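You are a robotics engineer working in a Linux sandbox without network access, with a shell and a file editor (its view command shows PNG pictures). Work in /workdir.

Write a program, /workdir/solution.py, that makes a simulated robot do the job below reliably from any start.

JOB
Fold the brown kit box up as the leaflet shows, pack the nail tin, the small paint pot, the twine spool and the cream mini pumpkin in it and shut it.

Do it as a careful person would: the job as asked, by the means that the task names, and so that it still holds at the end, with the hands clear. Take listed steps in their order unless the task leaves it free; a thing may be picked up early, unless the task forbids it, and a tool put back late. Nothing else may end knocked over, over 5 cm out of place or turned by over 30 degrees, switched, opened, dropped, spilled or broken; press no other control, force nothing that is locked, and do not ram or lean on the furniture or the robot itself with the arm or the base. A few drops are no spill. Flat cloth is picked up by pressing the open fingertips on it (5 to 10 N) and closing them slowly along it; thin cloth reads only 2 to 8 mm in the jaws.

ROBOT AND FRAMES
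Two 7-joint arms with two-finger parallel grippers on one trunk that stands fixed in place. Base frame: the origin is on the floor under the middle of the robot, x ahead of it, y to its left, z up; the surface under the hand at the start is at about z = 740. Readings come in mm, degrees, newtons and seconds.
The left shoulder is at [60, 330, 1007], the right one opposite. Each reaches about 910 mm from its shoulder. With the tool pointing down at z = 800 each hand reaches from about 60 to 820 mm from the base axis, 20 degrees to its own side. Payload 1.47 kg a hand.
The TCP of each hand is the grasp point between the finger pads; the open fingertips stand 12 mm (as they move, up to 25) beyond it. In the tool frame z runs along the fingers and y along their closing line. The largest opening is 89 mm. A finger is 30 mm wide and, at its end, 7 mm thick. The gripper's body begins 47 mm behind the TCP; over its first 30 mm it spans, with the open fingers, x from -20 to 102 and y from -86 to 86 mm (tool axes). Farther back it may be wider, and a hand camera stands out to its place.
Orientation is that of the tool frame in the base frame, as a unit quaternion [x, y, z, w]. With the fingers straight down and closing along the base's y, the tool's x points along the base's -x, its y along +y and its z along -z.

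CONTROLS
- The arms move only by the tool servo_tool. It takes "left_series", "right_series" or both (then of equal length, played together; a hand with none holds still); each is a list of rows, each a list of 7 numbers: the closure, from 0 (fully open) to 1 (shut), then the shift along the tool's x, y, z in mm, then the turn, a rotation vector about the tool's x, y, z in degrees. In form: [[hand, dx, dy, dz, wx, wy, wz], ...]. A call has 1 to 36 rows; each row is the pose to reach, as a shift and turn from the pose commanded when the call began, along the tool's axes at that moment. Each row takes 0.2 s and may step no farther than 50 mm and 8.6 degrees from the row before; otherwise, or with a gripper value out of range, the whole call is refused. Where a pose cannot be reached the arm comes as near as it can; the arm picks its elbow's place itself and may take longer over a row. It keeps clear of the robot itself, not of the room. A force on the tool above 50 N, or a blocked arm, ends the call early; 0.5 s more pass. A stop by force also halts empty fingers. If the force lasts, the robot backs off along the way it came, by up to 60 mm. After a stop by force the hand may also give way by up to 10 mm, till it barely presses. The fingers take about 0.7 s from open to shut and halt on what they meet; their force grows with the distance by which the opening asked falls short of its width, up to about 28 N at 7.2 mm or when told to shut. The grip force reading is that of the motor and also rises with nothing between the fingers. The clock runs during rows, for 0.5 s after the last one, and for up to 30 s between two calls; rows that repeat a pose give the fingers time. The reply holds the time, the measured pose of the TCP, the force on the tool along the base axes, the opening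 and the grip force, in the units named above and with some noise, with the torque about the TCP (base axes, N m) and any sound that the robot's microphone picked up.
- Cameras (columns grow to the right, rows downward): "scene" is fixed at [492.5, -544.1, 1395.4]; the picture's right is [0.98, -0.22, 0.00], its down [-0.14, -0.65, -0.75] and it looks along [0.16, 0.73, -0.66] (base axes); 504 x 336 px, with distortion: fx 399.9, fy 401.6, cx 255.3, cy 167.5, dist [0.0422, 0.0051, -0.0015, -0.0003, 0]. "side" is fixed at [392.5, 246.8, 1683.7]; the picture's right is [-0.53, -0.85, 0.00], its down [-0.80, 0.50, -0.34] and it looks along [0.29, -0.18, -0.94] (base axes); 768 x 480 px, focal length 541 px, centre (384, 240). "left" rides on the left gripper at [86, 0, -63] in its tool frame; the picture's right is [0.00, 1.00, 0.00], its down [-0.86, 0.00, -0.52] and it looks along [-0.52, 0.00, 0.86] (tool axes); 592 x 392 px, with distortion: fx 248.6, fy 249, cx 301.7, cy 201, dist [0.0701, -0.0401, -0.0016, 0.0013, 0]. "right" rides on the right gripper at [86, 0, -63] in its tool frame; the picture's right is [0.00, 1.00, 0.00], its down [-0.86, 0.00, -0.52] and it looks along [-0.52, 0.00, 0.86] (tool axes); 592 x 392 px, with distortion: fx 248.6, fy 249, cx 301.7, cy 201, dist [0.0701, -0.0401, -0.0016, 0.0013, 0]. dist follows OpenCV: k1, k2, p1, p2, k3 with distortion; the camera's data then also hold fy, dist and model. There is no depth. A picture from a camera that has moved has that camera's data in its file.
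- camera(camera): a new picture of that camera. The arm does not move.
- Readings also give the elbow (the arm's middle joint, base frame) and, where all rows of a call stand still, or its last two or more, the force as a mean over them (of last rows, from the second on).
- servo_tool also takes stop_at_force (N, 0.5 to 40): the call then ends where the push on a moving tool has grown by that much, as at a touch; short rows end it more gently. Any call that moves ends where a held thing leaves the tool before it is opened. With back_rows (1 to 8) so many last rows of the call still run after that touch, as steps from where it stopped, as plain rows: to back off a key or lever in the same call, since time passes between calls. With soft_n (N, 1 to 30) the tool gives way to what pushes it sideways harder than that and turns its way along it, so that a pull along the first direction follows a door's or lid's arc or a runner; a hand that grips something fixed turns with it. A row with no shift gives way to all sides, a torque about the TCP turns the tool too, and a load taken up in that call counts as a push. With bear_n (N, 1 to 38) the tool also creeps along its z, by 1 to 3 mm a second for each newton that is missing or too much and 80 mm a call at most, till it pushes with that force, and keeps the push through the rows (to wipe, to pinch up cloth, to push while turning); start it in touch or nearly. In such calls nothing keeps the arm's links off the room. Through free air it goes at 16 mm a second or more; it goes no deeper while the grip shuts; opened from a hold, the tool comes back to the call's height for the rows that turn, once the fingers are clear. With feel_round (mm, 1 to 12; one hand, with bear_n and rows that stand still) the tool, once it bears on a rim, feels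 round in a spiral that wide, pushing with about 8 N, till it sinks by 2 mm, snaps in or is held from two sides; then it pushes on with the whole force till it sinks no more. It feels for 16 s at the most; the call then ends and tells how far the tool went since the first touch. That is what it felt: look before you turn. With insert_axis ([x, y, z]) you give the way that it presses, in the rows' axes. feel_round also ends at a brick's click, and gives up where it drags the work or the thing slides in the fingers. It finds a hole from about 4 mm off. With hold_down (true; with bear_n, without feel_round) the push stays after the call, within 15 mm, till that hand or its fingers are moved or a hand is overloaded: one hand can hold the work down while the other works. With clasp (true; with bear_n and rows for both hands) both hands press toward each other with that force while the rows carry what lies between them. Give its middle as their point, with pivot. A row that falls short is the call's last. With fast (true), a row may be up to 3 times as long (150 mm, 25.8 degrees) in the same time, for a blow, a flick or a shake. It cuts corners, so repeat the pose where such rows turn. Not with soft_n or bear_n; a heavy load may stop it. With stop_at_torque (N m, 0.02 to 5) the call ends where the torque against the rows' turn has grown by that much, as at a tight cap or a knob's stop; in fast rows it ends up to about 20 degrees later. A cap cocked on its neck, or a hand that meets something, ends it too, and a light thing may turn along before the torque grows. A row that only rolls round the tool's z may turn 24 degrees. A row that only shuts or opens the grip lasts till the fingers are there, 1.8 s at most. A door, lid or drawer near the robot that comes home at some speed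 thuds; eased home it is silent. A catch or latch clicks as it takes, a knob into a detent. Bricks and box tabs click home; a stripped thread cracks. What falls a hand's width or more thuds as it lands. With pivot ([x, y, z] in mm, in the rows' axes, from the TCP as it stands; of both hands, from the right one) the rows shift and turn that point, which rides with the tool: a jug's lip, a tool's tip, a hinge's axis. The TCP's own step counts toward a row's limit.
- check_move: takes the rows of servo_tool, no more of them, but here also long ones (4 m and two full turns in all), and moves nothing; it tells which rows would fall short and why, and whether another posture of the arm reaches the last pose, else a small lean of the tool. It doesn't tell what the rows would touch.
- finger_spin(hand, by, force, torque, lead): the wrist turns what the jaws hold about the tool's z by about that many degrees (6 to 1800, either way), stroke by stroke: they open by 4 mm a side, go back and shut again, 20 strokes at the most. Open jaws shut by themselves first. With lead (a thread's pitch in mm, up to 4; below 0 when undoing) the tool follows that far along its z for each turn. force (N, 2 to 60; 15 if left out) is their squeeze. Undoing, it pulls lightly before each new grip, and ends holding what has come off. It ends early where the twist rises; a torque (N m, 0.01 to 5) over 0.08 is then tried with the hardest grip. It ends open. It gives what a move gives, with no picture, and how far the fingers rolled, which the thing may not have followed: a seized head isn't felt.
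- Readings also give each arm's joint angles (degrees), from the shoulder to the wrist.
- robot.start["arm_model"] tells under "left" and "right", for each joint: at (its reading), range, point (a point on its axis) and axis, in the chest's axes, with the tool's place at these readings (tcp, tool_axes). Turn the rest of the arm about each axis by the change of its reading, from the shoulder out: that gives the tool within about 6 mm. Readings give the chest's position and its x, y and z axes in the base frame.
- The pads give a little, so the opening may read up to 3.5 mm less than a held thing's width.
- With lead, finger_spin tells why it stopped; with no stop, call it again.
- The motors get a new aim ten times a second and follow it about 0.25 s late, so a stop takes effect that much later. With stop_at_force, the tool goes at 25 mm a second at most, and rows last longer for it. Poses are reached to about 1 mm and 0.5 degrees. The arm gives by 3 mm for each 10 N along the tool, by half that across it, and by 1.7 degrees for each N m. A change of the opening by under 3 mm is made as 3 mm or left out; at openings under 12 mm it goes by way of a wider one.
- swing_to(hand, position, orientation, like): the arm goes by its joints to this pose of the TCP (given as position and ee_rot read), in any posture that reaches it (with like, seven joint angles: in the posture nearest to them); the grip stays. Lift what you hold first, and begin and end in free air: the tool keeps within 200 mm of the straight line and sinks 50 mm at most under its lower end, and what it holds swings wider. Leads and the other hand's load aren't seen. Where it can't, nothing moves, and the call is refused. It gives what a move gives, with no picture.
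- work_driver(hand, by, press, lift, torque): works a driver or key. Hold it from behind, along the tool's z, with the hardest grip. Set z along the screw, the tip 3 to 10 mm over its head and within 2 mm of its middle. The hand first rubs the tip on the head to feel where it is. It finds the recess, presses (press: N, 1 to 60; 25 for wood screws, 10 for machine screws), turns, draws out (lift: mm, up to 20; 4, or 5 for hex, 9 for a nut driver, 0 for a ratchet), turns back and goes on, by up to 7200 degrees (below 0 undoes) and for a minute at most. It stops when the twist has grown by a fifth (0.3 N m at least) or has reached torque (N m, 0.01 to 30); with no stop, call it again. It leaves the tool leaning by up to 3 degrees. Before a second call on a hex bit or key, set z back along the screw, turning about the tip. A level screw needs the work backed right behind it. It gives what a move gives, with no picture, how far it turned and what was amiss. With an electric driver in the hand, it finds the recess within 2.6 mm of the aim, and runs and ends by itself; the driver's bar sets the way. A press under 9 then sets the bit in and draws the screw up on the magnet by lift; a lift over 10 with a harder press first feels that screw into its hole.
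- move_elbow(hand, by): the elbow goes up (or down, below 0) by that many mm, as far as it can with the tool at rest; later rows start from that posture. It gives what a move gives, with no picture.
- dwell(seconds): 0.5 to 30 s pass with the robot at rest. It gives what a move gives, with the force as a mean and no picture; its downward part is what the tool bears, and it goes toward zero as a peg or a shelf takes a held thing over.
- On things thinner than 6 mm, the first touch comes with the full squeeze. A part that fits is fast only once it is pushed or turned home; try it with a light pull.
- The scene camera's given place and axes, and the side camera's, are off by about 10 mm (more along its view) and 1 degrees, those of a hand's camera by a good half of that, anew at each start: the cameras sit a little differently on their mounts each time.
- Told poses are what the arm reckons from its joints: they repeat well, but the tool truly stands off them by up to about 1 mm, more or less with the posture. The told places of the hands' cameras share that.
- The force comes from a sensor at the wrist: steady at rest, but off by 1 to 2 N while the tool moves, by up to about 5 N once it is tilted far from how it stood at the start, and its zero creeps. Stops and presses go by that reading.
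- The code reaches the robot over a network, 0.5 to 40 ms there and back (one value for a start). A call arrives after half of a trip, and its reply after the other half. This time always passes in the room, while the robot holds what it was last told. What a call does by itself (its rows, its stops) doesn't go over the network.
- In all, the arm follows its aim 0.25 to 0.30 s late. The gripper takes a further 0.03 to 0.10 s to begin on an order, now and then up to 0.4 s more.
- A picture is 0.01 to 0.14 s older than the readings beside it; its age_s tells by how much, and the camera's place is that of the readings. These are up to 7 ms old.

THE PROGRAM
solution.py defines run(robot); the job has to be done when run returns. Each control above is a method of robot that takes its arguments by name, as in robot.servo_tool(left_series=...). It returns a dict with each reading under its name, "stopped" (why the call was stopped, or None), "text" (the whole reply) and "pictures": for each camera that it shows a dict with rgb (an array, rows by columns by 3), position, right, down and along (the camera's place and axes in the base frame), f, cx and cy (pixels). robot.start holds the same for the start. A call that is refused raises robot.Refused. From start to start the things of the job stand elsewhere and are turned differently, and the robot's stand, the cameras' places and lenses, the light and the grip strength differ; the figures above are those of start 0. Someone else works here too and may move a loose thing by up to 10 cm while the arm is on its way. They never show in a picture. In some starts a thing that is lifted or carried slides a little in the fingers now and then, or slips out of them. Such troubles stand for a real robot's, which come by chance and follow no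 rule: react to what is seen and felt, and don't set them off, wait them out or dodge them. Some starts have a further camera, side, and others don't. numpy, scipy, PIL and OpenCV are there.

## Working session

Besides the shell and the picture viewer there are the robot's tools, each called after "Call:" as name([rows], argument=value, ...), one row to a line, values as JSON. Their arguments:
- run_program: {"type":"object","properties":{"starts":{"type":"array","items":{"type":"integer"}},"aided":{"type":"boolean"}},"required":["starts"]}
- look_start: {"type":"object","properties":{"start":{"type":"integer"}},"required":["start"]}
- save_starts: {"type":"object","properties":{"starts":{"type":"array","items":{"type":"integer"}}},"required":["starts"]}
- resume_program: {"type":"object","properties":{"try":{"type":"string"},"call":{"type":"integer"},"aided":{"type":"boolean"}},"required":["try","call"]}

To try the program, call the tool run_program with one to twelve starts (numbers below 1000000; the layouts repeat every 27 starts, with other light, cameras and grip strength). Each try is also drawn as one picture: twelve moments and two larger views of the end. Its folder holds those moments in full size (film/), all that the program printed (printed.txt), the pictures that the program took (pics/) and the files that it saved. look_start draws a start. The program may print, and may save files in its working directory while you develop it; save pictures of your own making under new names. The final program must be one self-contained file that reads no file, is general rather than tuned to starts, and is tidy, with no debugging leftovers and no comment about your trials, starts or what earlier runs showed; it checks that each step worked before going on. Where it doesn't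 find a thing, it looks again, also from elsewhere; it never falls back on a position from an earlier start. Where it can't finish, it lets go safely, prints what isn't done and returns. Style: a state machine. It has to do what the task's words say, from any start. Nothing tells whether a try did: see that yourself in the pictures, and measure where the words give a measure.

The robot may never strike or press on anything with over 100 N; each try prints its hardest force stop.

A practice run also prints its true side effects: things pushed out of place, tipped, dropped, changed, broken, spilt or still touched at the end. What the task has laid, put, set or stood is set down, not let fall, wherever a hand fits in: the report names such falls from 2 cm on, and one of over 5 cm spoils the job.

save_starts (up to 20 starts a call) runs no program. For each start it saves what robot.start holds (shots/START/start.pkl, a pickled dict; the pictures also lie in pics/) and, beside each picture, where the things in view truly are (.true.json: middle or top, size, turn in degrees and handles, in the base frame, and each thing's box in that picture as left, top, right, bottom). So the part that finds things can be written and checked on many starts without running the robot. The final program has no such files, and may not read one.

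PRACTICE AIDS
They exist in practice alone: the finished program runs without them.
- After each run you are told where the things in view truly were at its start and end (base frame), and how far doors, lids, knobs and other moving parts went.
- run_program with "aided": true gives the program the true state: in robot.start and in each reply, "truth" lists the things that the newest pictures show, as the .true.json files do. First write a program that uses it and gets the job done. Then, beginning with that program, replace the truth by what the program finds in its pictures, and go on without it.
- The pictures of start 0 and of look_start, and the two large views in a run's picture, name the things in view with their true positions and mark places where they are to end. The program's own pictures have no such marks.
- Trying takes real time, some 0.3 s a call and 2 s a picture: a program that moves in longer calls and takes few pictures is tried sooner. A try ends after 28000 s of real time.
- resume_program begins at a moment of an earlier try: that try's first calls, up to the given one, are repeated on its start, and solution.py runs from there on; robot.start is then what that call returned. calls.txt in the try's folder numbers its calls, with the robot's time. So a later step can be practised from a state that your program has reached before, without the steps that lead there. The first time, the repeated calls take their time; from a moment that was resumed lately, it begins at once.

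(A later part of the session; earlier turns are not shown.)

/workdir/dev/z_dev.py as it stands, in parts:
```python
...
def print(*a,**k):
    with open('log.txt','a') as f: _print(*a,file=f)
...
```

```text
truly, parts that move: brown kit box inner wall turns from 90 (shut) to 0 (open) degrees: 0 at the start, 0 to 111.2 on the way, 97.2 at the end; brown kit box left front ear turns from 90 (shut) to 0 (open) degrees: -0 at the start, -0.8 to 146.3 on the way, 89.6 at the end; brown kit box wall top turns from 90 (shut) to 0 (open) degrees: -0 at the start, -0 to 84 on the way, 81.8 at the end; brown kit box front wall turns from 90 (shut) to 0 (open) degrees: -0 at the start, -0 to 90.1 on the way, 89.5 at the end; brown kit box left back ear turns from 90 (shut) to 0 (open) degrees: 0 at the start, -0.8 to 171.6 on the way, 97 at the end; brown kit box left side turns from 90 (shut) to 0 (open) degrees: 0 at the start, 0 to 134.6 on the way, 89.7 at the end; brown kit box left lid wing turns from 90 (shut) to 0 (open) degrees: 0 at the start, -0.5 to 126.5 on the way, 87.6 at the end; brown kit box right front ear turns from 90 (shut) to 0 (open) degrees: -0 at the start, -1.4 to 145.8 on the way, 89.6 at the end

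start 90: the program ran to its end; ended at 691 s after 404 calls; force stops 0; side effects: none; picture: runs/077_start90/film.png
truly, at the start (base frame, mm): brown kit box middle [580.0, 142.0, 741.0], turned -170.0 degrees; nail tin middle [751.0, 357.0, 753.0], turned 110.0 degrees; brown kit box inside top [580.0, 140.0, 743.0], turned -170.0 degrees; small paint pot middle [819.0, -66.0, 757.0], turned -114.0 degrees; twine spool middle [807.0, 36.0, 757.0], turned 106.0 degrees; cream mini pumpkin middle [792.0, 194.0, 758.0], turned -35.0 degrees; brown kit box right lid wing middle [519.0, -82.0, 741.0], turned to 0.0 degrees (shut 90.0, open 0.0); brown kit box right back ear middle [490.0, 18.0, 741.0], turned to 0.0 degrees (shut 90.0, open 0.0); brown kit box lid middle [617.0, -61.0, 741.0], turned to 0.0 degrees (shut 90.0, open 0.0); brown kit box back wall middle [599.0, 38.0, 741.0], turned to -0.0 degrees (shut 90.0, open 0.0); brown kit box lid flap middle [634.0, -155.0, 741.0], turned to 0.0 degrees (shut 90.0, open 0.0); brown kit box right side middle [471.0, 122.0, 741.0], turned to 0.0 degrees (shut 90.0, open 0.0); brown kit box left lid wing middle [716.0, -46.0, 741.0], turned to 0.0 degrees (shut 90.0, open 0.0); brown kit box right front ear middle [451.0, 228.0, 741.0], turned to -0.0 degrees (shut 90.0, open 0.0); brown kit box left back ear middle [707.0, 58.0, 741.0], turned to 0.0 degrees (shut 90.0, open 0.0); brown kit box inner wall middle [551.0, 299.0, 741.0], turned to 0.0 degrees (shut 90.0, open 0.0)
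truly, at the end (base frame, mm): brown kit box middle [509.0, 71.0, 741.0], turned 179.0 degrees; nail tin middle [547.0, 35.0, 756.0], turned 17.0 degrees; brown kit box inside top [509.0, 69.0, 743.0], turned 179.0 degrees; small paint pot middle [472.0, 95.0, 761.0], turned -45.0 degrees; twine spool middle [471.0, 38.0, 760.0], turned 13.0 degrees; cream mini pumpkin middle [549.0, 95.0, 761.0], turned -32.0 degrees; brown kit box wall top middle [511.0, 150.0, 790.0], turned to 81.1 degrees (shut 90.0, open 0.0); brown kit box left front ear middle [568.0, 148.0, 766.0], turned to 89.6 degrees (shut 90.0, open 0.0); brown kit box front wall middle [511.0, 153.0, 766.0], turned to 89.5 degrees (shut 90.0, open 0.0); brown kit box inner wall middle [511.0, 146.0, 767.0], turned to 97.9 degrees (shut 90.0, open 0.0); brown kit box lid flap middle [511.0, 143.0, 768.0], turned to 90.2 degrees (shut 90.0, open 0.0); brown kit box lid middle [509.0, 67.0, 788.0], turned to 90.2 degrees (shut 90.0, open 0.0); brown kit box right front ear middle [454.0, 151.0, 766.0], turned to 89.6 degrees (shut 90.0, open 0.0); brown kit box left back ear middle [568.0, -7.0, 766.0], turned to 93.3 degrees (shut 90.0, open 0.0); brown kit box back wall middle [508.0, -10.0, 766.0], turned to 90.6 degrees (shut 90.0, open 0.0); brown kit box left lid wing middle [592.0, 68.0, 770.0], turned to 87.7 degrees (shut 90.0, open 0.0)
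truly, parts that move: brown kit box right lid wing turns from 90 (shut) to 0 (open) degrees: 0 at the start, 0 to 126.7 on the way, 87.7 at the end; brown kit box right back ear turns from 90 (shut) to 0 (open) degrees: 0 at the start, -0.2 to 170.7 on the way, 93.7 at the end; brown kit box lid turns from 90 (shut) to 0 (open) degrees: 0 at the start, -1.3 to 90.2 on the way, 90.2 at the end; brown kit box back wall turns from 90 (shut) to 0 (open) degrees: -0 at the start, -0.4 to 90.7 on the way, 90.6 at the end; brown kit box lid flap turns from 90 (shut) to 0 (open) degrees: 0 at the start, 0 to 139.8 on the way, 90.2 at the end; brown kit box right side turns from 90 (shut) to 0 (open) degrees: 0 at the start, 0 to 134.3 on the way, 89.8 at the end; brown kit box left lid wing turns from 90 (shut) to 0 (open) degrees: 0 at the start, 0 to 126.3 on the way, 87.7 at the end; brown kit box right front ear turns from 90 (shut) to 0 (open) degrees: -0 at the start, -0.3 to 146.7 on the way, 89.6 at the end

start 91: the program ran to its end; ended at 621 s after 356 calls; force stops 0; side effects: none; picture: runs/077_start91/film.png
truly, at the start (base frame, mm): brown kit box middle [592.0, 137.0, 741.0], turned -178.0 degrees; nail tin middle [716.0, 389.0, 753.0], turned -177.0 degrees; brown kit box inside top [592.0, 135.0, 743.0], turned -178.0 degrees; small paint pot middle [806.0, 219.0, 757.0], turned -99.0 degrees; twine spool middle [792.0, -3.0, 757.0], turned -166.0 degrees; cream mini pumpkin middle [830.0, -107.0, 758.0], turned 157.0 degrees; brown kit box right front ear middle [478.0, 241.0, 741.0], turned to -0.0 degrees (shut 90.0, open 0.0); brown kit box inner wall middle [587.0, 297.0, 741.0], turned to 0.0 degrees (shut 90.0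, open 0.0); brown kit box wall top middle [588.0, 270.0, 741.0], turned to -0.0 degrees (shut 90.0, open 0.0); brown kit box front wall middle [588.0, 243.0, 741.0], turned to -0.0 degrees (shut 90.0, open 0.0); brown kit box right side middle [481.0, 134.0, 741.0], turned to 0.0 degrees (shut 90.0, open 0.0); brown kit box left front ear middle [699.0, 248.0, 741.0], turned to -0.0 degrees (shut 90.0, open 0.0); napkin holder middle [580.0, -455.0, 774.0], turned -90.0 degrees; brown kit box right back ear middle [484.0, 29.0, 741.0], turned to 0.0 degrees (shut 90.0, open 0.0); brown kit box left side middle [702.0, 140.0, 741.0], turned to 0.0 degrees (shut 90.0, open 0.0); brown kit box back wall middle [595.0, 31.0, 741.0], turned to -0.0 degrees (shut 90.0, open 0.0)
truly, at the end (base frame, mm): brown kit box middle [509.0, 69.0, 741.0], turned 179.0 degrees; nail tin middle [544.0, 35.0, 756.0], turned 86.0 degrees; brown kit box inside top [509.0, 67.0, 743.0], turned 179.0 degrees; small paint pot middle [472.0, 33.0, 761.0], turned 157.0 degrees; twine spool middle [471.0, 94.0, 760.0], turned -101.0 degrees; cream mini pumpkin middle [547.0, 94.0, 761.0], turned -129.0 degrees; brown kit box wall top middle [510.0, 147.0, 790.0], turned to 80.8 degrees (shut 90.0, open 0.0); brown kit box left front ear middle [568.0, 147.0, 766.0], turned to 89.6 degrees (shut 90.0, open 0.0); brown kit box front wall middle [510.0, 151.0, 766.0], turned to 89.5 degrees (shut 90.0, open 0.0); brown kit box inner wall middle [510.0, 144.0, 767.0], turned to 98.2 degrees (shut 90.0, open 0.0); brown kit box lid flap middle [510.0, 140.0, 768.0], turned to 90.0 degrees (shut 90.0, open 0.0); brown kit box lid middle [509.0, 64.0, 788.0], turned to 90.3 degrees (shut 90.0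, open 0.0); brown kit box right front ear middle [453.0, 148.0, 766.0], turned to 89.6 degrees (shut 90.0, open 0.0); brown kit box left back ear middle [568.0, -9.0, 766.0], turned to 92.1 degrees (shut 90.0, open 0.0); brown kit box back wall middle [508.0, -13.0, 766.0], turned to 90.5 degrees (shut 90.0, open 0.0); brown kit box left lid wing middle [592.0, 66.0, 770.0], turned to 87.7 degrees (shut 90.0, open 0.0)
truly, parts that move: brown kit box right front ear turns from 90 (shut) to 0 (open) degrees: -0 at the start, -0.4 to 146.4 on the way, 89.6 at the end; brown kit box inner wall turns from 90 (shut) to 0 (open) degrees: 0 at the start, 0 to 111.3 on the way, 98.2 at the end; brown kit box wall top turns from 90 (shut) to 0 (open) degrees: -0 at the start, -0 to 83.3 on the way, 80.8 at the end; brown kit box front wall turns from 90 (shut) to 0 (open) degrees: -0 at the start, -0 to 90.1 on the way, 89.5 at the end; brown kit box right side turns from 90 (shut) to 0 (open) degrees: 0 at the start, 0 to 134.4 on the way, 89.5 at the end; brown kit box left front ear turns from 90 (shut) to 0 (open) degrees: -0 at the start, -1.3 to 145.5 on the way, 89.6 at the end; brown kit box right back ear turns from 90 (shut) to 0 (open) degrees: 0 at the start, -0.4 to 171 on the way, 90.8 at the end; brown kit box left side turns from 90 (shut) to 0 (open) degrees: 0 at the start, 0 to 135.3 on the way, 88.8 at the end

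start 92: the program ran to its end; ended at 689 s after 383 calls; force stops 0; side effects: none; picture: runs/077_start92/film.png
truly, at the start (base frame, mm): brown kit box middle [626.0, 138.0, 741.0], turned 176.0 degrees; nail tin middle [862.0, 126.0, 753.0], turned 128.0 degrees; brown kit box inside top [626.0, 137.0, 743.0], turned 176.0 degrees; small paint pot middle [818.0, -27.0, 757.0], turned 43.0 degrees; twine spool middle [838.0, -103.0, 757.0], turned 112.0 degrees; cream mini pumpkin middle [808.0, -196.0, 758.0], turned -117.0 degrees; brown kit box right lid wing middle [512.0, -64.0, 741.0], turned to 0.0 degrees (shut 90.0, open 0.0); brown kit box right side middle [515.0, 145.0, 741.0], turned to 0.0 degrees (shut 90.0, open 0.0); brown kit box right front ear middle [522.0, 253.0, 741.0], turned to -0.0 degrees (shut 90.0, open 0.0); brown kit box lid flap middle [606.0, -163.0, 741.0], turned to 0.0 degrees (shut 90.0, open 0.0); brown kit box lid middle [612.0, -68.0, 741.0], turned to 0.0 degrees (shut 90.0, open 0.0); brown kit box right back ear middle [509.0, 40.0, 741.0], turned to 0.0 degrees (shut 90.0, open 0.0); brown kit box front wall middle [633.0, 244.0, 741.0], turned to -0.0 degrees (shut 90.0, open 0.0); brown kit box wall top middle [634.0, 271.0, 741.0], turned to -0.0 degrees (shut 90.0, open 0.0); brown kit box inner wall middle [636.0, 298.0, 741.0], turned to 0.0 degrees (shut 90.0, open 0.0); brown kit box back wall middle [619.0, 33.0, 741.0], turned to -0.0 degrees (shut 90.0, open 0.0)
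truly, at the end (base frame, mm): brown kit box middle [508.0, 72.0, 741.0], turned 179.0 degrees; nail tin middle [473.0, 35.0, 756.0], turned 30.0 degrees; brown kit box inside top [508.0, 70.0, 743.0], turned 179.0 degrees; small paint pot middle [546.0, 40.0, 763.0], turned -5.0 degrees; twine spool middle [472.0, 91.0, 760.0], turned -175.0 degrees; cream mini pumpkin middle [547.0, 93.0, 761.0], turned -39.0 degrees; brown kit box wall top middle [509.0, 150.0, 790.0], turned to 79.6 degrees (shut 90.0, open 0.0); brown kit box left front ear middle [566.0, 149.0, 766.0], turned to 89.6 degrees (shut 90.0, open 0.0); brown kit box lid flap middle [509.0, 143.0, 770.0], turned to 89.6 degrees (shut 90.0, open 0.0); brown kit box front wall middle [509.0, 153.0, 766.0], turned to 89.5 degrees (shut 90.0, open 0.0); brown kit box inner wall middle [509.0, 146.0, 767.0], turned to 99.4 degrees (shut 90.0, open 0.0); brown kit box lid middle [508.0, 66.0, 789.0], turned to 90.5 degrees (shut 90.0, open 0.0); brown kit box right front ear middle [451.0, 151.0, 766.0], turned to 89.6 degrees (shut 90.0, open 0.0); brown kit box left back ear middle [567.0, -5.0, 766.0], turned to 95.1 degrees (shut 90.0, open 0.0); brown kit box back wall middle [507.0, -10.0, 766.0], turned to 89.6 degrees (shut 90.0, open 0.0); brown kit box left lid wing middle [591.0, 68.0, 771.0], turned to 87.6 degrees (shut 90.0, open 0.0)
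truly, parts that move: brown kit box right lid wing turns from 90 (shut) to 0 (open) degrees: 0 at the start, -0.1 to 126.9 on the way, 87.4 at the end; brown kit box right side turns from 90 (shut) to 0 (open) degrees: 0 at the start, 0 to 135.5 on the way, 89.4 at the end; brown kit box right front ear turns from 90 (shut) to 0 (open) degrees: -0 at the start, -2.2 to 146.4 on the way, 89.6 at the end; brown kit box lid flap turns from 90 (shut) to 0 (open) degrees: 0 at the start, 0 to 139.9 on the way, 89.6 at the end; brown kit box lid turns from 90 (shut) to 0 (open) degrees: 0 at the start, -1.7 to 90.5 on the way, 90.5 at the end; brown kit box right back ear turns from 90 (shut) to 0 (open) degrees: 0 at the start, -2.2 to 169.2 on the way, 95.1 at the end; brown kit box front wall turns from 90 (shut) to 0 (open) degrees: -0 at the start, -0 to 90.2 on the way, 89.5 at the end; brown kit box wall top turns from 90 (shut) to 0 (open) degrees: -0 at the start, -0 to 81.7 on the way, 79.6 at the end

start 93: the program ran to its end; ended at 598 s after 334 calls; force stops 0; side effects: none; picture: runs/077_start93/film.png
truly, at the start (base frame, mm): brown kit box middle [594.0, -2.0, 741.0], turned 21.0 degrees; nail tin middle [836.0, 32.0, 753.0], turned -34.0 degrees; brown kit box inside top [594.0, 0.0, 743.0], turned 21.0 degrees; small paint pot middle [761.0, 181.0, 757.0], turned 152.0 degrees; twine spool middle [831.0, -187.0, 757.0], turned 125.0 degrees; cream mini pumpkin middle [738.0, -250.0, 758.0], turned -85.0 degrees; brown kit box left front ear middle [529.0, -142.0, 741.0], turned to -0.0 degrees (shut 90.0, open 0.0); brown kit box left lid wing middle [426.0, 158.0, 741.0], turned to 0.0 degrees (shut 90.0, open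 0.0); brown kit box lid middle [521.0, 191.0, 741.0], turned to -0.0 degrees (shut 90.0, open 0.0); brown kit box left side middle [491.0, -41.0, 741.0], turned to 0.0 degrees (shut 90.0, open 0.0); brown kit box left back ear middle [453.0, 57.0, 741.0], turned to 0.0 degrees (shut 90.0, open 0.0); brown kit box inner wall middle [651.0, -151.0, 741.0], turned to 0.0 degrees (shut 90.0, open 0.0); brown kit box wall top middle [642.0, -126.0, 741.0], turned to -0.0 degrees (shut 90.0, open 0.0); brown kit box lid flap middle [486.0, 281.0, 741.0], turned to 0.0 degrees (shut 90.0, open 0.0); brown kit box front wall middle [632.0, -101.0, 741.0], turned to -0.0 degrees (shut 90.0, open 0.0); brown kit box back wall middle [556.0, 97.0, 741.0], turned to -0.0 degrees (shut 90.0, open 0.0)
truly, at the end (base frame, mm): brown kit box middle [507.0, -70.0, 741.0], turned 1.0 degrees; nail tin middle [472.0, -90.0, 756.0], turned -101.0 degrees; brown kit box inside top [507.0, -68.0, 743.0], turned 1.0 degrees; small paint pot middle [544.0, -88.0, 761.0], turned 76.0 degrees; twine spool middle [470.0, -38.0, 760.0], turned -154.0 degrees; cream mini pumpkin middle [544.0, -34.0, 761.0], turned -1.0 degrees; brown kit box wall top middle [509.0, -148.0, 790.0], turned to 79.6 degrees (shut 90.0, open 0.0); brown kit box right front ear middle [566.0, -147.0, 766.0], turned to 89.6 degrees (shut 90.0, open 0.0); brown kit box front wall middle [509.0, -152.0, 766.0], turned to 89.5 degrees (shut 90.0, open 0.0); brown kit box inner wall middle [509.0, -145.0, 767.0], turned to 99.4 degrees (shut 90.0, open 0.0); brown kit box lid flap middle [509.0, -141.0, 767.0], turned to 89.7 degrees (shut 90.0, open 0.0); brown kit box lid middle [507.0, -65.0, 788.0], turned to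 90.7 degrees (shut 90.0, open 0.0); brown kit box left front ear middle [451.0, -149.0, 766.0], turned to 89.6 degrees (shut 90.0, open 0.0); brown kit box right back ear middle [565.0, 7.0, 766.0], turned to 95.5 degrees (shut 90.0, open 0.0); brown kit box back wall middle [505.0, 12.0, 766.0], turned to 90.5 degrees (shut 90.0, open 0.0); brown kit box right lid wing middle [590.0, -66.0, 769.0], turned to 87.7 degrees (shut 90.0, open 0.0)
truly, parts that move: brown kit box left front ear turns from 90 (shut) to 0 (open) degrees: -0 at the start, -0.7 to 146.4 on the way, 89.6 at the end; brown kit box left lid wing turns from 90 (shut) to 0 (open) degrees: 0 at the start, 0 to 126.5 on the way, 87.5 at the end; brown kit box lid turns from 90 (shut) to 0 (open) degrees: -0 at the start, -1.6 to 90.7 on the way, 90.7 at the end; brown kit box left side turns from 90 (shut) to 0 (open) degrees: 0 at the start, 0 to 134.1 on the way, 89.6 at the end; brown kit box left back ear turns from 90 (shut) to 0 (open) degrees: 0 at the start, 0 to 162.2 on the way, 93 at the end; brown kit box inner wall turns from 90 (shut) to 0 (open) degrees: 0 at the start, 0 to 111.3 on the way, 99.4 at the end; brown kit box wall top turns from 90 (shut) to 0 (open) degrees: -0 at the start, -0 to 81.7 on the way, 79.6 at the end; brown kit box lid flap turns from 90 (shut) to 0 (open) degrees: 0 at the start, 0 to 139.7 on the way, 89.7 at the end

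start 94: the program ran to its end; ended at 591 s after 339 calls; force stops 0; side effects: none; picture: runs/077_start94/film.png
truly, at the start (base frame, mm): brown kit box middle [554.0, 136.0, 741.0], turned 180.0 degrees; nail tin middle [755.0, 171.0, 753.0], turned 50.0 degrees; brown kit box inside top [554.0, 134.0, 743.0], turned 180.0 degrees; small paint pot middle [803.0, 68.0, 757.0], turned 93.0 degrees; twine spool middle [797.0, -6.0, 757.0], turned 161.0 degrees; cream mini pumpkin middle [825.0, -103.0, 758.0], turned -151.0 degrees; brown kit box right lid wing middle [453.0, -74.0, 741.0], turned to 0.0 degrees (shut 90.0, open 0.0); brown kit box lid middle [553.0, -70.0, 741.0], turned to 0.0 degrees (shut 90.0, open 0.0); brown kit box lid flap middle [553.0, -166.0, 741.0], turned to 0.0 degrees (shut 90.0, open 0.0); brown kit box right back ear middle [443.0, 31.0, 741.0], turned to 0.0 degrees (shut 90.0, open 0.0); brown kit box back wall middle [554.0, 30.0, 741.0], turned to -0.0 degrees (shut 90.0, open 0.0); brown kit box right front ear middle [443.0, 243.0, 741.0], turned to -0.0 degrees (shut 90.0, open 0.0); brown kit box left lid wing middle [654.0, -74.0, 741.0], turned to 0.0 degrees (shut 90.0, open 0.0); brown kit box right side middle [443.0, 136.0, 741.0], turned to 0.0 degrees (shut 90.0, open 0.0); brown kit box wall top middle [554.0, 269.0, 741.0], turned to -0.0 degrees (shut 90.0, open 0.0); brown kit box front wall middle [554.0, 242.0, 741.0], turned to -0.0 degrees (shut 90.0, open 0.0)
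truly, at the end (base frame, mm): brown kit box middle [509.0, 72.0, 741.0], turned 179.0 degrees; nail tin middle [548.0, 34.0, 756.0], turned -29.0 degrees; brown kit box inside top [509.0, 70.0, 743.0], turned 179.0 degrees; small paint pot middle [471.0, 36.0, 761.0], turned 51.0 degrees; twine spool middle [475.0, 97.0, 760.0], turned -134.0 degrees; cream mini pumpkin middle [548.0, 94.0, 761.0], turned -80.0 degrees; brown kit box wall top middle [510.0, 151.0, 790.0], turned to 79.3 degrees (shut 90.0, open 0.0); brown kit box left front ear middle [568.0, 150.0, 766.0], turned to 89.6 degrees (shut 90.0, open 0.0); brown kit box lid flap middle [510.0, 144.0, 768.0], turned to 90.2 degrees (shut 90.0, open 0.0); brown kit box front wall middle [510.0, 154.0, 766.0], turned to 89.5 degrees (shut 90.0, open 0.0); brown kit box inner wall middle [510.0, 147.0, 767.0], turned to 99.7 degrees (shut 90.0, open 0.0); brown kit box lid middle [509.0, 68.0, 789.0], turned to 90.1 degrees (shut 90.0, open 0.0); brown kit box right front ear middle [453.0, 151.0, 766.0], turned to 89.6 degrees (shut 90.0, open 0.0); brown kit box left back ear middle [568.0, -6.0, 766.0], turned to 92.1 degrees (shut 90.0, open 0.0); brown kit box back wall middle [508.0, -9.0, 766.0], turned to 90.4 degrees (shut 90.0, open 0.0); brown kit box left lid wing middle [592.0, 69.0, 770.0], turned to 87.7 degrees (shut 90.0, open 0.0)
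truly, parts that move: brown kit box right lid wing turns from 90 (shut) to 0 (open) degrees: 0 at the start, 0 to 126.8 on the way, 87.3 at the end; brown kit box lid turns from 90 (shut) to 0 (open) degrees: 0 at the start, -3.4 to 90.1 on the way, 90.1 at the end; brown kit box lid flap turns from 90 (shut) to 0 (open) degrees: 0 at the start, 0 to 139.8 on the way, 90.2 at the end; brown kit box right back ear turns from 90 (shut) to 0 (open) degrees: 0 at the start, 0 to 167.6 on the way, 92.8 at the end; brown kit box back wall turns from 90 (shut) to 0 (open) degrees: -0 at the start, -0.7 to 90.7 on the way, 90.4 at the end; brown kit box right front ear turns from 90 (shut) to 0 (open) degrees: -0 at the start, -0.1 to 146.8 on the way, 89.6 at the end; brown kit box left lid wing turns from 90 (shut) to 0 (open) degrees: 0 at the start, 0 to 126 on the way, 87.7 at the end; brown kit box right side turns from 90 (shut) to 0 (open) degrees: 0 at the start, 0 to 134.1 on the way, 89.4 at the end

start 95: the program ran to its end; ended at 590 s after 339 calls; force stops 0; side effects: none; picture: runs/077_start95/film.png
truly, at the start (base frame, mm): brown kit box middle [577.0, 128.0, 741.0], turned 159.0 degrees; nail tin middle [814.0, 141.0, 753.0], turned -100.0 degrees; brown kit box inside top [576.0, 127.0, 743.0], turned 159.0 degrees; small paint pot middle [817.0, 226.0, 757.0], turned 43.0 degrees; twine spool middle [789.0, 30.0, 757.0], turned 63.0 degrees; cream mini pumpkin middle [696.0, -69.0, 758.0], turned 84.0 degrees; brown kit box right front ear middle [512.0, 268.0, 741.0], turned to -0.0 degrees (shut 90.0, open 0.0); brown kit box right side middle [473.0, 168.0, 741.0], turned to 0.0 degrees (shut 90.0, open 0.0);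 brown kit box front wall middle [614.0, 227.0, 741.0], turned to -0.0 degrees (shut 90.0, open 0.0); brown kit box right lid wing middle [408.0, -32.0, 741.0], turned to 0.0 degrees (shut 90.0, open 0.0); brown kit box wall top middle [624.0, 253.0, 741.0], turned to -0.0 degrees (shut 90.0, open 0.0); brown kit box lid flap middle [469.0, -154.0, 741.0], turned to 0.0 degrees (shut 90.0, open 0.0); brown kit box right back ear middle [436.0, 69.0, 741.0], turned to 0.0 degrees (shut 90.0, open 0.0); brown kit box inner wall middle [634.0, 278.0, 741.0], turned to 0.0 degrees (shut 90.0, open 0.0); brown kit box lid middle [503.0, -64.0, 741.0], turned to 0.0 degrees (shut 90.0, open 0.0); brown kit box back wall middle [539.0, 29.0, 741.0], turned to -0.0 degrees (shut 90.0, open 0.0)
truly, at the end (base frame, mm): brown kit box middle [510.0, 73.0, 741.0], turned 180.0 degrees; nail tin middle [548.0, 38.0, 756.0], turned -177.0 degrees; brown kit box inside top [510.0, 72.0, 743.0], turned 180.0 degrees; small paint pot middle [475.0, 99.0, 761.0], turned -40.0 degrees; twine spool middle [474.0, 36.0, 760.0], turned -5.0 degrees; cream mini pumpkin middle [548.0, 98.0, 761.0], turned 152.0 degrees; brown kit box wall top middle [510.0, 152.0, 790.0], turned to 80.2 degrees (shut 90.0, open 0.0); brown kit box left front ear middle [567.0, 152.0, 766.0], turned to 89.6 degrees (shut 90.0, open 0.0); brown kit box front wall middle [510.0, 155.0, 766.0], turned to 89.5 degrees (shut 90.0, open 0.0); brown kit box inner wall middle [510.0, 148.0, 767.0], turned to 98.8 degrees (shut 90.0, open 0.0); brown kit box lid flap middle [510.0, 144.0, 768.0], turned to 88.7 degrees (shut 90.0, open 0.0); brown kit box lid middle [510.0, 68.0, 789.0], turned to 91.4 degrees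 (shut 90.0, open 0.0); brown kit box right front ear middle [452.0, 152.0, 766.0], turned to 89.6 degrees (shut 90.0, open 0.0); brown kit box back wall middle [510.0, -9.0, 766.0], turned to 89.3 degrees (shut 90.0, open 0.0); brown kit box left back ear middle [570.0, -2.0, 766.0], turned to 96.7 degrees (shut 90.0, open 0.0); brown kit box left lid wing middle [593.0, 71.0, 770.0], turned to 87.7 degrees (shut 90.0, open 0.0)
truly, parts that move: brown kit box right front ear turns from 90 (shut) to 0 (open) degrees: -0 at the start, -4.1 to 145.6 on the way, 89.6 at the end; brown kit box right side turns from 90 (shut) to 0 (open) degrees: 0 at the start, 0 to 136.5 on the way, 89.6 at the end; brown kit box front wall turns from 90 (shut) to 0 (open) degrees: -0 at the start, -0 to 90.3 on the way, 89.5 at the end; brown kit box right lid wing turns from 90 (shut) to 0 (open) degrees: 0 at the start, -0.4 to 126.4 on the way, 87.5 at the end; brown kit box wall top turns from 90 (shut) to 0 (open) degrees: -0 at the start, -0 to 82.6 on the way, 80.2 at the end; brown kit box lid flap turns from 90 (shut) to 0 (open) degrees: 0 at the start, 0 to 139.6 on the way, 88.7 at the end; brown kit box right back ear turns from 90 (shut) to 0 (open) degrees: 0 at the start, -4.1 to 167.2 on the way, 95.1 at the end; brown kit box inner wall turns from 90 (shut) to 0 (open) degrees: 0 at the start, 0 to 111.2 on the way, 98.8 at the end

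start 96: the program ran to its end; ended at 590 s after 336 calls; force stops 0; side effects: none; picture: runs/077_start96/film.png
truly, at the start (base frame, mm): brown kit box middle [544.0, 51.0, 741.0], turned 169.0 degrees; nail tin middle [733.0, 9.0, 753.0], turned -32.0 degrees; brown kit box inside top [544.0, 50.0, 743.0], turned 169.0 degrees; small paint pot middle [772.0, 210.0, 757.0], turned -19.0 degrees; twine spool middle [787.0, 92.0, 757.0], turned 103.0 degrees; cream mini pumpkin middle [819.0, -106.0, 758.0], turned 15.0 degrees; brown kit box right lid wing middle [407.0, -136.0, 741.0], turned to 0.0 degrees (shut 90.0, open 0.0); brown kit box right front ear middle [455.0, 177.0, 741.0], turned to -0.0 degrees (shut 90.0, open 0.0); brown kit box lid middle [506.0, -151.0, 741.0], turned to 0.0 degrees (shut 90.0, open 0.0); brown kit box right back ear middle [416.0, -32.0, 741.0], turned to 0.0 degrees (shut 90.0, open 0.0); brown kit box back wall middle [525.0, -53.0, 741.0], turned to -0.0 degrees (shut 90.0, open 0.0); brown kit box lid flap middle [488.0, -246.0, 741.0], turned to 0.0 degrees (shut 90.0, open 0.0); brown kit box right side middle [435.0, 72.0, 741.0], turned to 0.0 degrees (shut 90.0, open 0.0); brown kit box left lid wing middle [604.0, -173.0, 741.0], turned to 0.0 degrees (shut 90.0, open 0.0); brown kit box inner wall middle [574.0, 209.0, 741.0], turned to 0.0 degrees (shut 90.0, open 0.0); brown kit box wall top middle [569.0, 182.0, 741.0], turned to -0.0 degrees (shut 90.0, open 0.0)
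truly, at the end (base frame, mm): brown kit box middle [508.0, 71.0, 741.0], turned 179.0 degrees; nail tin middle [546.0, 37.0, 756.0], turned -97.0 degrees; brown kit box inside top [508.0, 69.0, 743.0], turned 179.0 degrees; small paint pot middle [547.0, 95.0, 761.0], turned -100.0 degrees; twine spool middle [471.0, 38.0, 760.0], turned 31.0 degrees; cream mini pumpkin middle [474.0, 94.0, 761.0], turned 88.0 degrees; brown kit box wall top middle [509.0, 150.0, 790.0], turned to 80.9 degrees (shut 90.0, open 0.0); brown kit box left front ear middle [567.0, 149.0, 766.0], turned to 89.6 degrees (shut 90.0, open 0.0); brown kit box front wall middle [509.0, 153.0, 766.0], turned to 89.5 degrees (shut 90.0, open 0.0); brown kit box lid flap middle [509.0, 143.0, 768.0], turned to 90.4 degrees (shut 90.0, open 0.0); brown kit box inner wall middle [509.0, 146.0, 767.0], turned to 98.1 degrees (shut 90.0, open 0.0); brown kit box lid middle [508.0, 67.0, 789.0], turned to 90.0 degrees (shut 90.0, open 0.0); brown kit box right front ear middle [452.0, 150.0, 766.0], turned to 89.6 degrees (shut 90.0, open 0.0); brown kit box left back ear middle [567.0, -4.0, 766.0], turned to 99.1 degrees (shut 90.0, open 0.0); brown kit box back wall middle [507.0, -10.0, 766.0], turned to 90.6 degrees (shut 90.0, open 0.0); brown kit box left lid wing middle [591.0, 68.0, 770.0], turned to 87.7 degrees (shut 90.0, open 0.0)
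truly, parts that move: brown kit box right lid wing turns from 90 (shut) to 0 (open) degrees: 0 at the start, -0.1 to 126.7 on the way, 87.5 at the end; brown kit box right front ear turns from 90 (shut) to 0 (open) degrees: -0 at the start, -0.7 to 146.4 on the way, 89.6 at the end; brown kit box lid turns from 90 (shut) to 0 (open) degrees: 0 at the start, -3.5 to 90 on the way, 90 at the end; brown kit box right back ear turns from 90 (shut) to 0 (open) degrees: 0 at the start, -0.7 to 162.5 on the way, 93 at the end; brown kit box back wall turns from 90 (shut) to 0 (open) degrees: -0 at the start, -0.8 to 90.6 on the way, 90.6 at the end; brown kit box lid flap turns from 90 (shut) to 0 (open) degrees: 0 at the start, 0 to 139.6 on the way, 90.4 at the end; brown kit box right side turns from 90 (shut) to 0 (open) degrees: 0 at the start, 0 to 134.6 on the way, 89.6 at the end; brown kit box left lid wing turns from 90 (shut) to 0 (open) degrees: 0 at the start, 0 to 126.3 on the way, 87.7 at the end
```

```bash
cd /workdir; for d in runs/077_*; do grep "Trouble\|^!!\|above\|LEFT" $d/log.txt | grep -v "click" | cut -c1-130 | sed "s/^/${d:14} /"; done; python3 - <<'E'
import glob,re,collections
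C=collections.defaultdict(list)
for f in glob.glob('/workdir/runs/077_*/log.txt'):
    for l in open(f):
        m=re.search(r'confirm (\w+) (\d+) vs (\d+): (-?\d+)',l)
        if m: C[m.group(1),m.group(2)].append((int(m.group(4)),int(m.group(3))))
for k,v in C.items(): print(k,sorted(v)[:4],max(v))
E
grep -h searched runs/077_*/log.txt | awk '{print $4,$5,$6}' | sort | tr '\n' ';'
```

```text
88 !! 562 tuck_wings:1585 stopped in row 12 (left hand): the held thing left the tool; the commanded pose is now the measured one
90 Trouble in far_side: the fingers missed the far side
90 Trouble in pick: the twine spool is no longer where it was
90 !! 542 place:1508 stopped in row 18 (left hand): the held thing left the tool; the commanded pose is now the measured one
90 Trouble in place: stopped in row 18 (left hand): the held thing left the tool; the commanded pose is now the measured one
90   566s #335 above mpkin 0.57>0.69/0.69 uv[43. 17.] L6 t0 b0 | e2.4 foot3 t0 y149
91 Trouble in pick: the small paint pot is no longer where it was
92 Trouble in pick: the nail tin is no longer where it was
92 !! 486 place:1508 stopped in row 11 (right hand): the held thing left the tool; the commanded pose is now the measured one
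92 Trouble in place: stopped in row 11 (right hand): the held thing left the tool; the commanded pose is now the measured one
92   510s #293 above t pot 0.40>0.46/0.45 uv[147. 133.] L0 t90 b30 | e1.6 foot-8 t87 y30
92   525s #296 above t pot 0.25>0.30/0.30 uv[78. 26.] L48 t90 b0 | e125.7 foot-8 t87 y30
92   538s #299 above t pot 0.25>0.23/0.18 uv[-77. 107.] L27 t90 b60 | e223.3 foot-8 t87 y30
93 !! 185 fold_ear:1022 left hand out of reach, approached as far as the arm can: row 1 (row 1: joint 1 at its end (1 is at the shoul
('feN', '83') [(12, 0), (15, 0), (15, 0), (21, 0)] (42, 0)
('feF', '83') [(14, 0), (16, 0), (17, 0), (17, 0)] (49, 0)
('beN', '83') [(10, 0), (11, 0), (16, 0), (17, 0)] (33, 0)
('beF', '83') [(-4, 0), (-3, 0), (-2, 0), (1, 0)] (32, 0)
('wN', '72') [(-5, 40), (8, 40), (15, 40), (16, 40)] (64, 40)
('wF', '72') [(0, 0), (0, 0), (5, 20), (6, 0)] (70, 0)
('flap', '80') [(-4, 40), (10, 40), (13, 40), (17, 40)] (39, 40)
('back', '91') [(182, 60), (196, 60), (212, 60), (217, 60)] (322, 60)
('lid', '68') [(85, 50), (90, 36), (101, 50), (109, 50)] (177, 50)
('lid', '90') [(-2, 82), (0, 82), (56, 82), (57, 82)] (160, 82)
('flap', '89') [(28, 25), (31, 50), (35, 25), (43, 25)] (71, 50)
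0.31 0.31 0;0.31 0.31 0;0.31 0.31 0;0.33 0.09 175;0.34 0.33 0;0.34 0.35 0;0.35 0.07 118;0.36 0.35 0;0.36 0.35 0;0.36 0.35 0;
```

```bash
cd /workdir; sed -n 1,12p runs/077_start90/log.txt | cut -c1-200; grep -n "far_side" runs/077_start90/moves.txt | sed 's/ q\[[^]]*\]//g' | cut -c1-200 | head -24; grep "fold_ear:1022" runs/077_start93/log.txt | cut -c1-400
```

```text
16s #8 survey1 [579.5 142. ] 10.2 met[99 94 91 85 77 94 62]  | d[0.5 0.1] -0.2 t0  edge 394.6 -0.19
  16s #8 things l tin[750. 356.]:0.73 e1.7 t pot[817. -67.]:0.66 e1.9 spool[807.  35.]:0.74 e1.0 mpkin[795. 191.]:0.65 e4.0
36s #21 look3 [489.2  70.3] 1.3 met[37 34 73]  | d[-0.2  0.3] -0.3 t0  
65s #38 look4 [489.8  69.8] 1.0 met[70 47 80] sN=78 | d[0.1 0.8] -0.0 t0  
Trouble in far_side: the fingers missed the far side
97s #61 look5 [437.3  70.7] 0.1 met[78 46 75] sN=68 sF=-1 | d[0.7 0.7] -0.1 t0  
132s #81 look6 [438.6  74.3] -0.7 met[72 43 73] sN=69 sF=75 | d[0.4 0.3] -0.3 t0 sF=75 feF=-1 beF=-1 
185s #109 look7 [438.  75.] -0.3 met[65 37 72] sN=69 sF=76 | d[-0.  1.] 0.3 t0 sF=75 feN=84 feF=83 beF=-1 
  185s #109 confirm feN 83 vs 0: 35 true 83.7
  185s #109 confirm feF 83 vs 0: 38 true 83.0
236s #137 look10 [437.1  75. ] -0.5 met[69 43 71] sN=70 sF=76 | d[-0.1  0. ] 0.5 t0 sF=76 feN=84 feF=83 beF=83 
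  236s #137 confirm beN 83 vs 0: 23 true 83.5
25:39 far_side:991 servo 68.9 |F [ 48.3 -55.2 114.6] F[-0.5  0.5  1. ] w88.9 |L [ 39.8 180.  179.8] F[-0.2  0.1 -0.2] w88.4
26:40 far_side:991 servo 69.6 |F [ 48.7 -48.2 109.6] F[-1.1  0.8  1. ] w88.9 |L [ 39.7 179.8 179.9] F[-0.   0.2 -0.1] w88.4
27:41 far_side:992 servo 72.7 |F [ 48.8 -49.  110. ] F[-0.2  0.3  1.3] w88.9 |L [-98.7  60.3 114.7] F[ 0.  -0.1 -0.2] w34.8
28:42 far_side:992 servo 73.4 |F [ 48.8 -48.7 110. ] F[-0.3  0.9  1.2] w88.9 |L [-109.7   51.4  109.6] F[ 0.1  0.1 -0.2] w29.7
29:43 far_side:993 servo 75.2 |F [ 48.8 -48.9 110. ] F[-0.3  0.6  1.1] w88.9 |L [-90.9  50.7  21.7] F[ 0.  -0.3 -0.1] w29.7
30:44 far_side:994 servo 76.3 |F [ 48.8 -48.9 110. ] F[-0.5  0.5  1.2] w88.9 |L [-91.2  50.9  21.8] F[ 0.5 -0.2  0.1] w2.9
31:45 far_side:995 servo 78.6 |F [ 48.7 -49.  109.8] F[-0.4  0.4  1.1] w88.9 |L [-145.7   48.6    7.9] F[-0.6 -0.   0.2] w2.9
32:46 far_side:997 servo 79.9 |F [ 89.1 -50.1  59.2] F[-0.3  0.7  1. ] w88.9 |L [-95.7  51.1   7.8] F[-0.3  0.   0.2] w2.9
33:47 far_side:998 servo 81.2 |F [ 88.7 -49.8  60. ] F[-0.4  0.4  1. ] w0.0 |L [-95.7  51.1   7.7] F[-0.4  0.1  0.2] w2.9
45:62 far_side:991 servo 101.3 |F [ 92.9 -60.2 120. ] F[-0.5  0.4  0.9] w88.9 |L [ 42.8 181.7 180.1] F[ 0.  -0.1 -0.2] w88.9
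46:63 far_side:991 servo 102.3 |F [100.7 -50.  110.5] F[-0.6  1.   1. ] w88.9 |L [ 42.8 181.8 180.1] F[ 0.2  0.2 -0.1] w88.9
47:64 far_side:992 servo 105.2 |F [100.2 -50.  109.9] F[-0.4  0.6  0.9] w88.9 |L [-128.3   51.7  103.6] F[ 0.5  0.3 -0.2] w29.7
48:65 far_side:993 servo 106.9 |F [100.3 -50.  109.9] F[-0.3  0.6  0.6] w88.9 |L [-95.1  50.9  21. ] F[0.3 0.  0.1] w29.7
49:66 far_side:994 servo 108.1 |F [100.1 -50.  109.9] F[-0.6  0.7  0.7] w88.9 |L [-94.7  51.4  20.3] F[0.3 0.4 0.7] w2.9
50:67 far_side:995 servo 110.2 |F [100.2 -50.  109.9] F[-0.6  0.6  0.9] w88.9 |L [-95.2  51.2   5.8] F[-0.2 -0.1  0.4] w2.9
51:68 far_side:997 servo 111.5 |F [ 88.9 -50.4  59.6] F[-0.6  0.7  1. ] w88.9 |L [-98.5  50.9   6. ] F[-0.3 -0.1  0.2] w2.9
52:69 far_side:998 servo 112.8 |F [ 88.9 -50.2  61.1] F[0.7 0.2 3.3] w3.3 |L [-99.7  50.8   5.7] F[-3.4  0.6  0.1] w3.3
53:70 far_side:1000 servo 113.9 |F [ 87.7 -50.3  59.4] F[-1.7  1.   1.9] w3.3 |L [-98.4  51.2   6. ] F[ 0.1 -0.4 -0.4] w36.1
54:71 far_side:1001 servo 117.2 |F [ 88.2 -50.4  59.7] F[-1.6  0.9  2.3] w2.9 |L [-85.7 181.5 132.6] F[0.2 0.5 0.2] w36.1
55:72 far_side:1002 servo 120.8 |F [ 69.6 -50.4  18.8] F[ 1.3 -0.2  2.9] w2.9 |L [-86.2 181.1 132.5] F[ 0.1 -0.  -0.2] w36.1
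56:73 far_side:1003 dwell 123.3 |F [ 70.  -50.5  18.6] F[ 1.7 -0.6  2.6] w2.9 |L [-86.1 181.1 132.5] F[-0.1 -0.2  0. ] w36.1
57:74 far_side:1004 servo 125.5 |F [ 88.3 -50.   26.1] F[-2.2 -1.1  8.3] w2.9 |L [-86.2 181.  132.5] F[ 0.1 -0.  -0.1] w36.1
58:75 far_side:1005 servo 126.8 |F [ 88.5 -49.7  25.5] F[-0.2  0.4  0.1] w29.9 |L [-86.  181.  132.4] F[ 0.1 -0.  -0.1] w36.1
!! 185 fold_ear:1022 left hand out of reach, approached as far as the arm can: row 1 (row 1: joint 1 at its end (1 is at the shoulder); short by 10.0 mm and 5.0 degrees)
```

```bash
cd /workdir; ls runs/077_start90/film | tr '\n' ' '; sed -n 34,44p runs/077_start90/moves.txt | sed 's/ q\[[^]]*\]//g' | cut -c1-200; echo; grep -n "far_side" runs/077_start91/moves.txt | sed 's/ q\[[^]]*\]//g' | cut -c1-200 | sed -n 5,10p; grep -l "missed the far side" runs/*/log.txt; grep -h "look[56] .*sF=" runs/0[67]*/log.txt | grep -o "sN=[0-9]*" | sort | uniq -c | tr '\n' ' '
```

```text
00_0s.png 01_47s.png 02_79s.png 03_128s.png 04_180s.png 05_263s.png 06_326s.png 07_434s.png 08_484s.png 09_552s.png 10_626s.png 11_691s.png 48 rise:824 servo 82.3 |F [ 89.6 -50.7  62.2] F[-0.6  0.6  1. ] w0.0 |L [-95.7  51.1   7.7] F[-0.3 -0.1  0.2] w2.9
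49 withdraw:1633 servo 83.4 |F [110.9 -50.6 106.2] F[-0.3  0.7  1. ] w0.0 |L [-95.7  51.1   7.7] F[-0.7  0.1  0.6] w2.9
50 withdraw:1631 servo 84.3 |F [110.8 -50.5 106.2] F[-0.4  0.4  1. ] w0.0 |L [-95.3  51.1   7.3] F[ 0.1 -0.1  0. ] w18.7
51 rise:824 servo 85.5 |F [110.8 -50.4 106.2] F[-0.6  0.6  1. ] w0.0 |L [-95.5  51.    8.7] F[ 0.2 -0.1 -0.2] w18.7
52 withdraw:1633 servo 86.4 |F [110.9 -50.5 106.1] F[-0.5  0.3  0.8] w0.0 |L [-119.9   51.7   51.9] F[ 0.1 -0.3 -0.4] w18.7
53 rise:824 servo 87.8 |F [110.3 -50.4 160.6] F[-0.5  0.3  0.8] w0.0 |L [-119.8   51.3   52. ] F[-0.  -0.2 -0.2] w18.7
54 rise:824 servo 89.3 |F [110.4 -50.3 160.7] F[-0.5  0.8  0.9] w0.0 |L [-119.9   50.3  159.9] F[-0.  -0.2  0. ] w18.7
55 recover:1650 servo 92.2 |F [110.4 -50.3 160.5] F[-0.1  0.5  0.6] w0.0 |L [ 28.5 169.4 177.5] F[ 0.1 -0.3  0. ] w83.6
56 recover:1650 servo 93.5 |F [110.4 -50.3 160.6] F[-0.6  0.4  1. ] w0.0 |L [ 40.2 180.7 180.1] F[ 0.3 -0.1  0.2] w88.9
57 recover:1650 servo 96.4 |F [  50.2 -109.7  174.4] F[ 0.6  0.5 -0.4] w76.8 |L [ 40.1 180.6 180.1] F[-0.1  0.2  0.2] w88.9
58 recover:1650 servo 97.4 |F [  38.6 -120.4  180.1] F[ 1.2  0.2 -0.5] w88.9 |L [ 40.2 180.6 180. ] F[0.  0.1 0.1] w88.9

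28:42 far_side:993 servo 71.4 |F [ 48.4 -50.7 108.8] F[-0.1  0.2  0.2] w88.8 |L [-91.2  48.6  22.2] F[-0.  -0.2  0.1] w30.4
29:43 far_side:994 servo 72.5 |F [ 48.4 -50.7 108.9] F[-0.1  0.3  0.3] w88.8 |L [-90.8  49.8  22. ] F[ 0.1 -0.2  0.3] w2.6
30:44 far_side:995 servo 75.5 |F [ 48.4 -50.7 108.9] F[0.  0.2 0.1] w88.8 |L [-144.    49.6    6.6] F[-0.2  0.1  1.7] w2.6
31:45 far_side:997 servo 76.9 |F [ 88.9 -50.7  58.4] F[-0.   0.3  0.1] w88.8 |L [-95.7  49.4   6.9] F[-0.7 -0.6  1.2] w2.6
32:46 far_side:998 servo 78.2 |F [ 88.2 -50.2  59.2] F[-1.2  0.6  1.7] w2.6 |L [-95.6  49.3   7.7] F[-1.5  0.2  2.9] w2.6
33:47 far_side:1000 servo 79.1 |F [ 88.4 -50.5  59.1] F[-0.2  0.2  1.2] w2.6 |L [-95.7  49.3   6.8] F[ 0.  -0.4  0.3] w36.0
runs/077_start90/log.txt
      1 sN=68       1 sN=69       1 sN=74       3 sN=75       6 sN=76      21 sN=77      31 sN=78      34 sN=79       6 sN=80       1 sN=85 
```

```bash
cd /workdir && ls dev && wc -l dev/*.py && cat dev/final.sh && cat dev/mk.sh
```

```text
a_base.py
b_eyes.py
b_things.py
c_job.py
drop.py
drop2.py
ds.py
ed.py
fall.py
fallback_065.py
final.sh
kin.py
lg.sh
lib0.py
mk.sh
off.py
old_c_job.txt
old_c_job2.txt
res.sh
sl.sh
state.py
tools.py
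v.py
z_dev.py
   248 dev/a_base.py
   292 dev/b_eyes.py
   159 dev/b_things.py
  1004 dev/c_job.py
    24 dev/drop.py
    29 dev/drop2.py
     6 dev/ds.py
     9 dev/ed.py
     8 dev/fall.py
  1509 dev/fallback_065.py
    23 dev/kin.py
   113 dev/lib0.py
    23 dev/off.py
     8 dev/state.py
    19 dev/tools.py
     8 dev/v.py
   126 dev/z_dev.py
  3608 total
#!/bin/bash
cd /workdir; cat dev/a_base.py dev/b_eyes.py dev/b_things.py dev/c_job.py | grep -v '#dev$' > ${1:-solution.py}; python3 -m py_compile ${1:-solution.py}
#!/bin/bash
# usage: dev/mk.sh < test run
cd /workdir; cat dev/a_base.py $(ls dev/b_*.py 2>/dev/null) dev/c_job.py dev/z_dev.py > solution.py; cat >> solution.py; python3 -c "import ast;ast.parse(open('/workdir/solution.py').read())"
```

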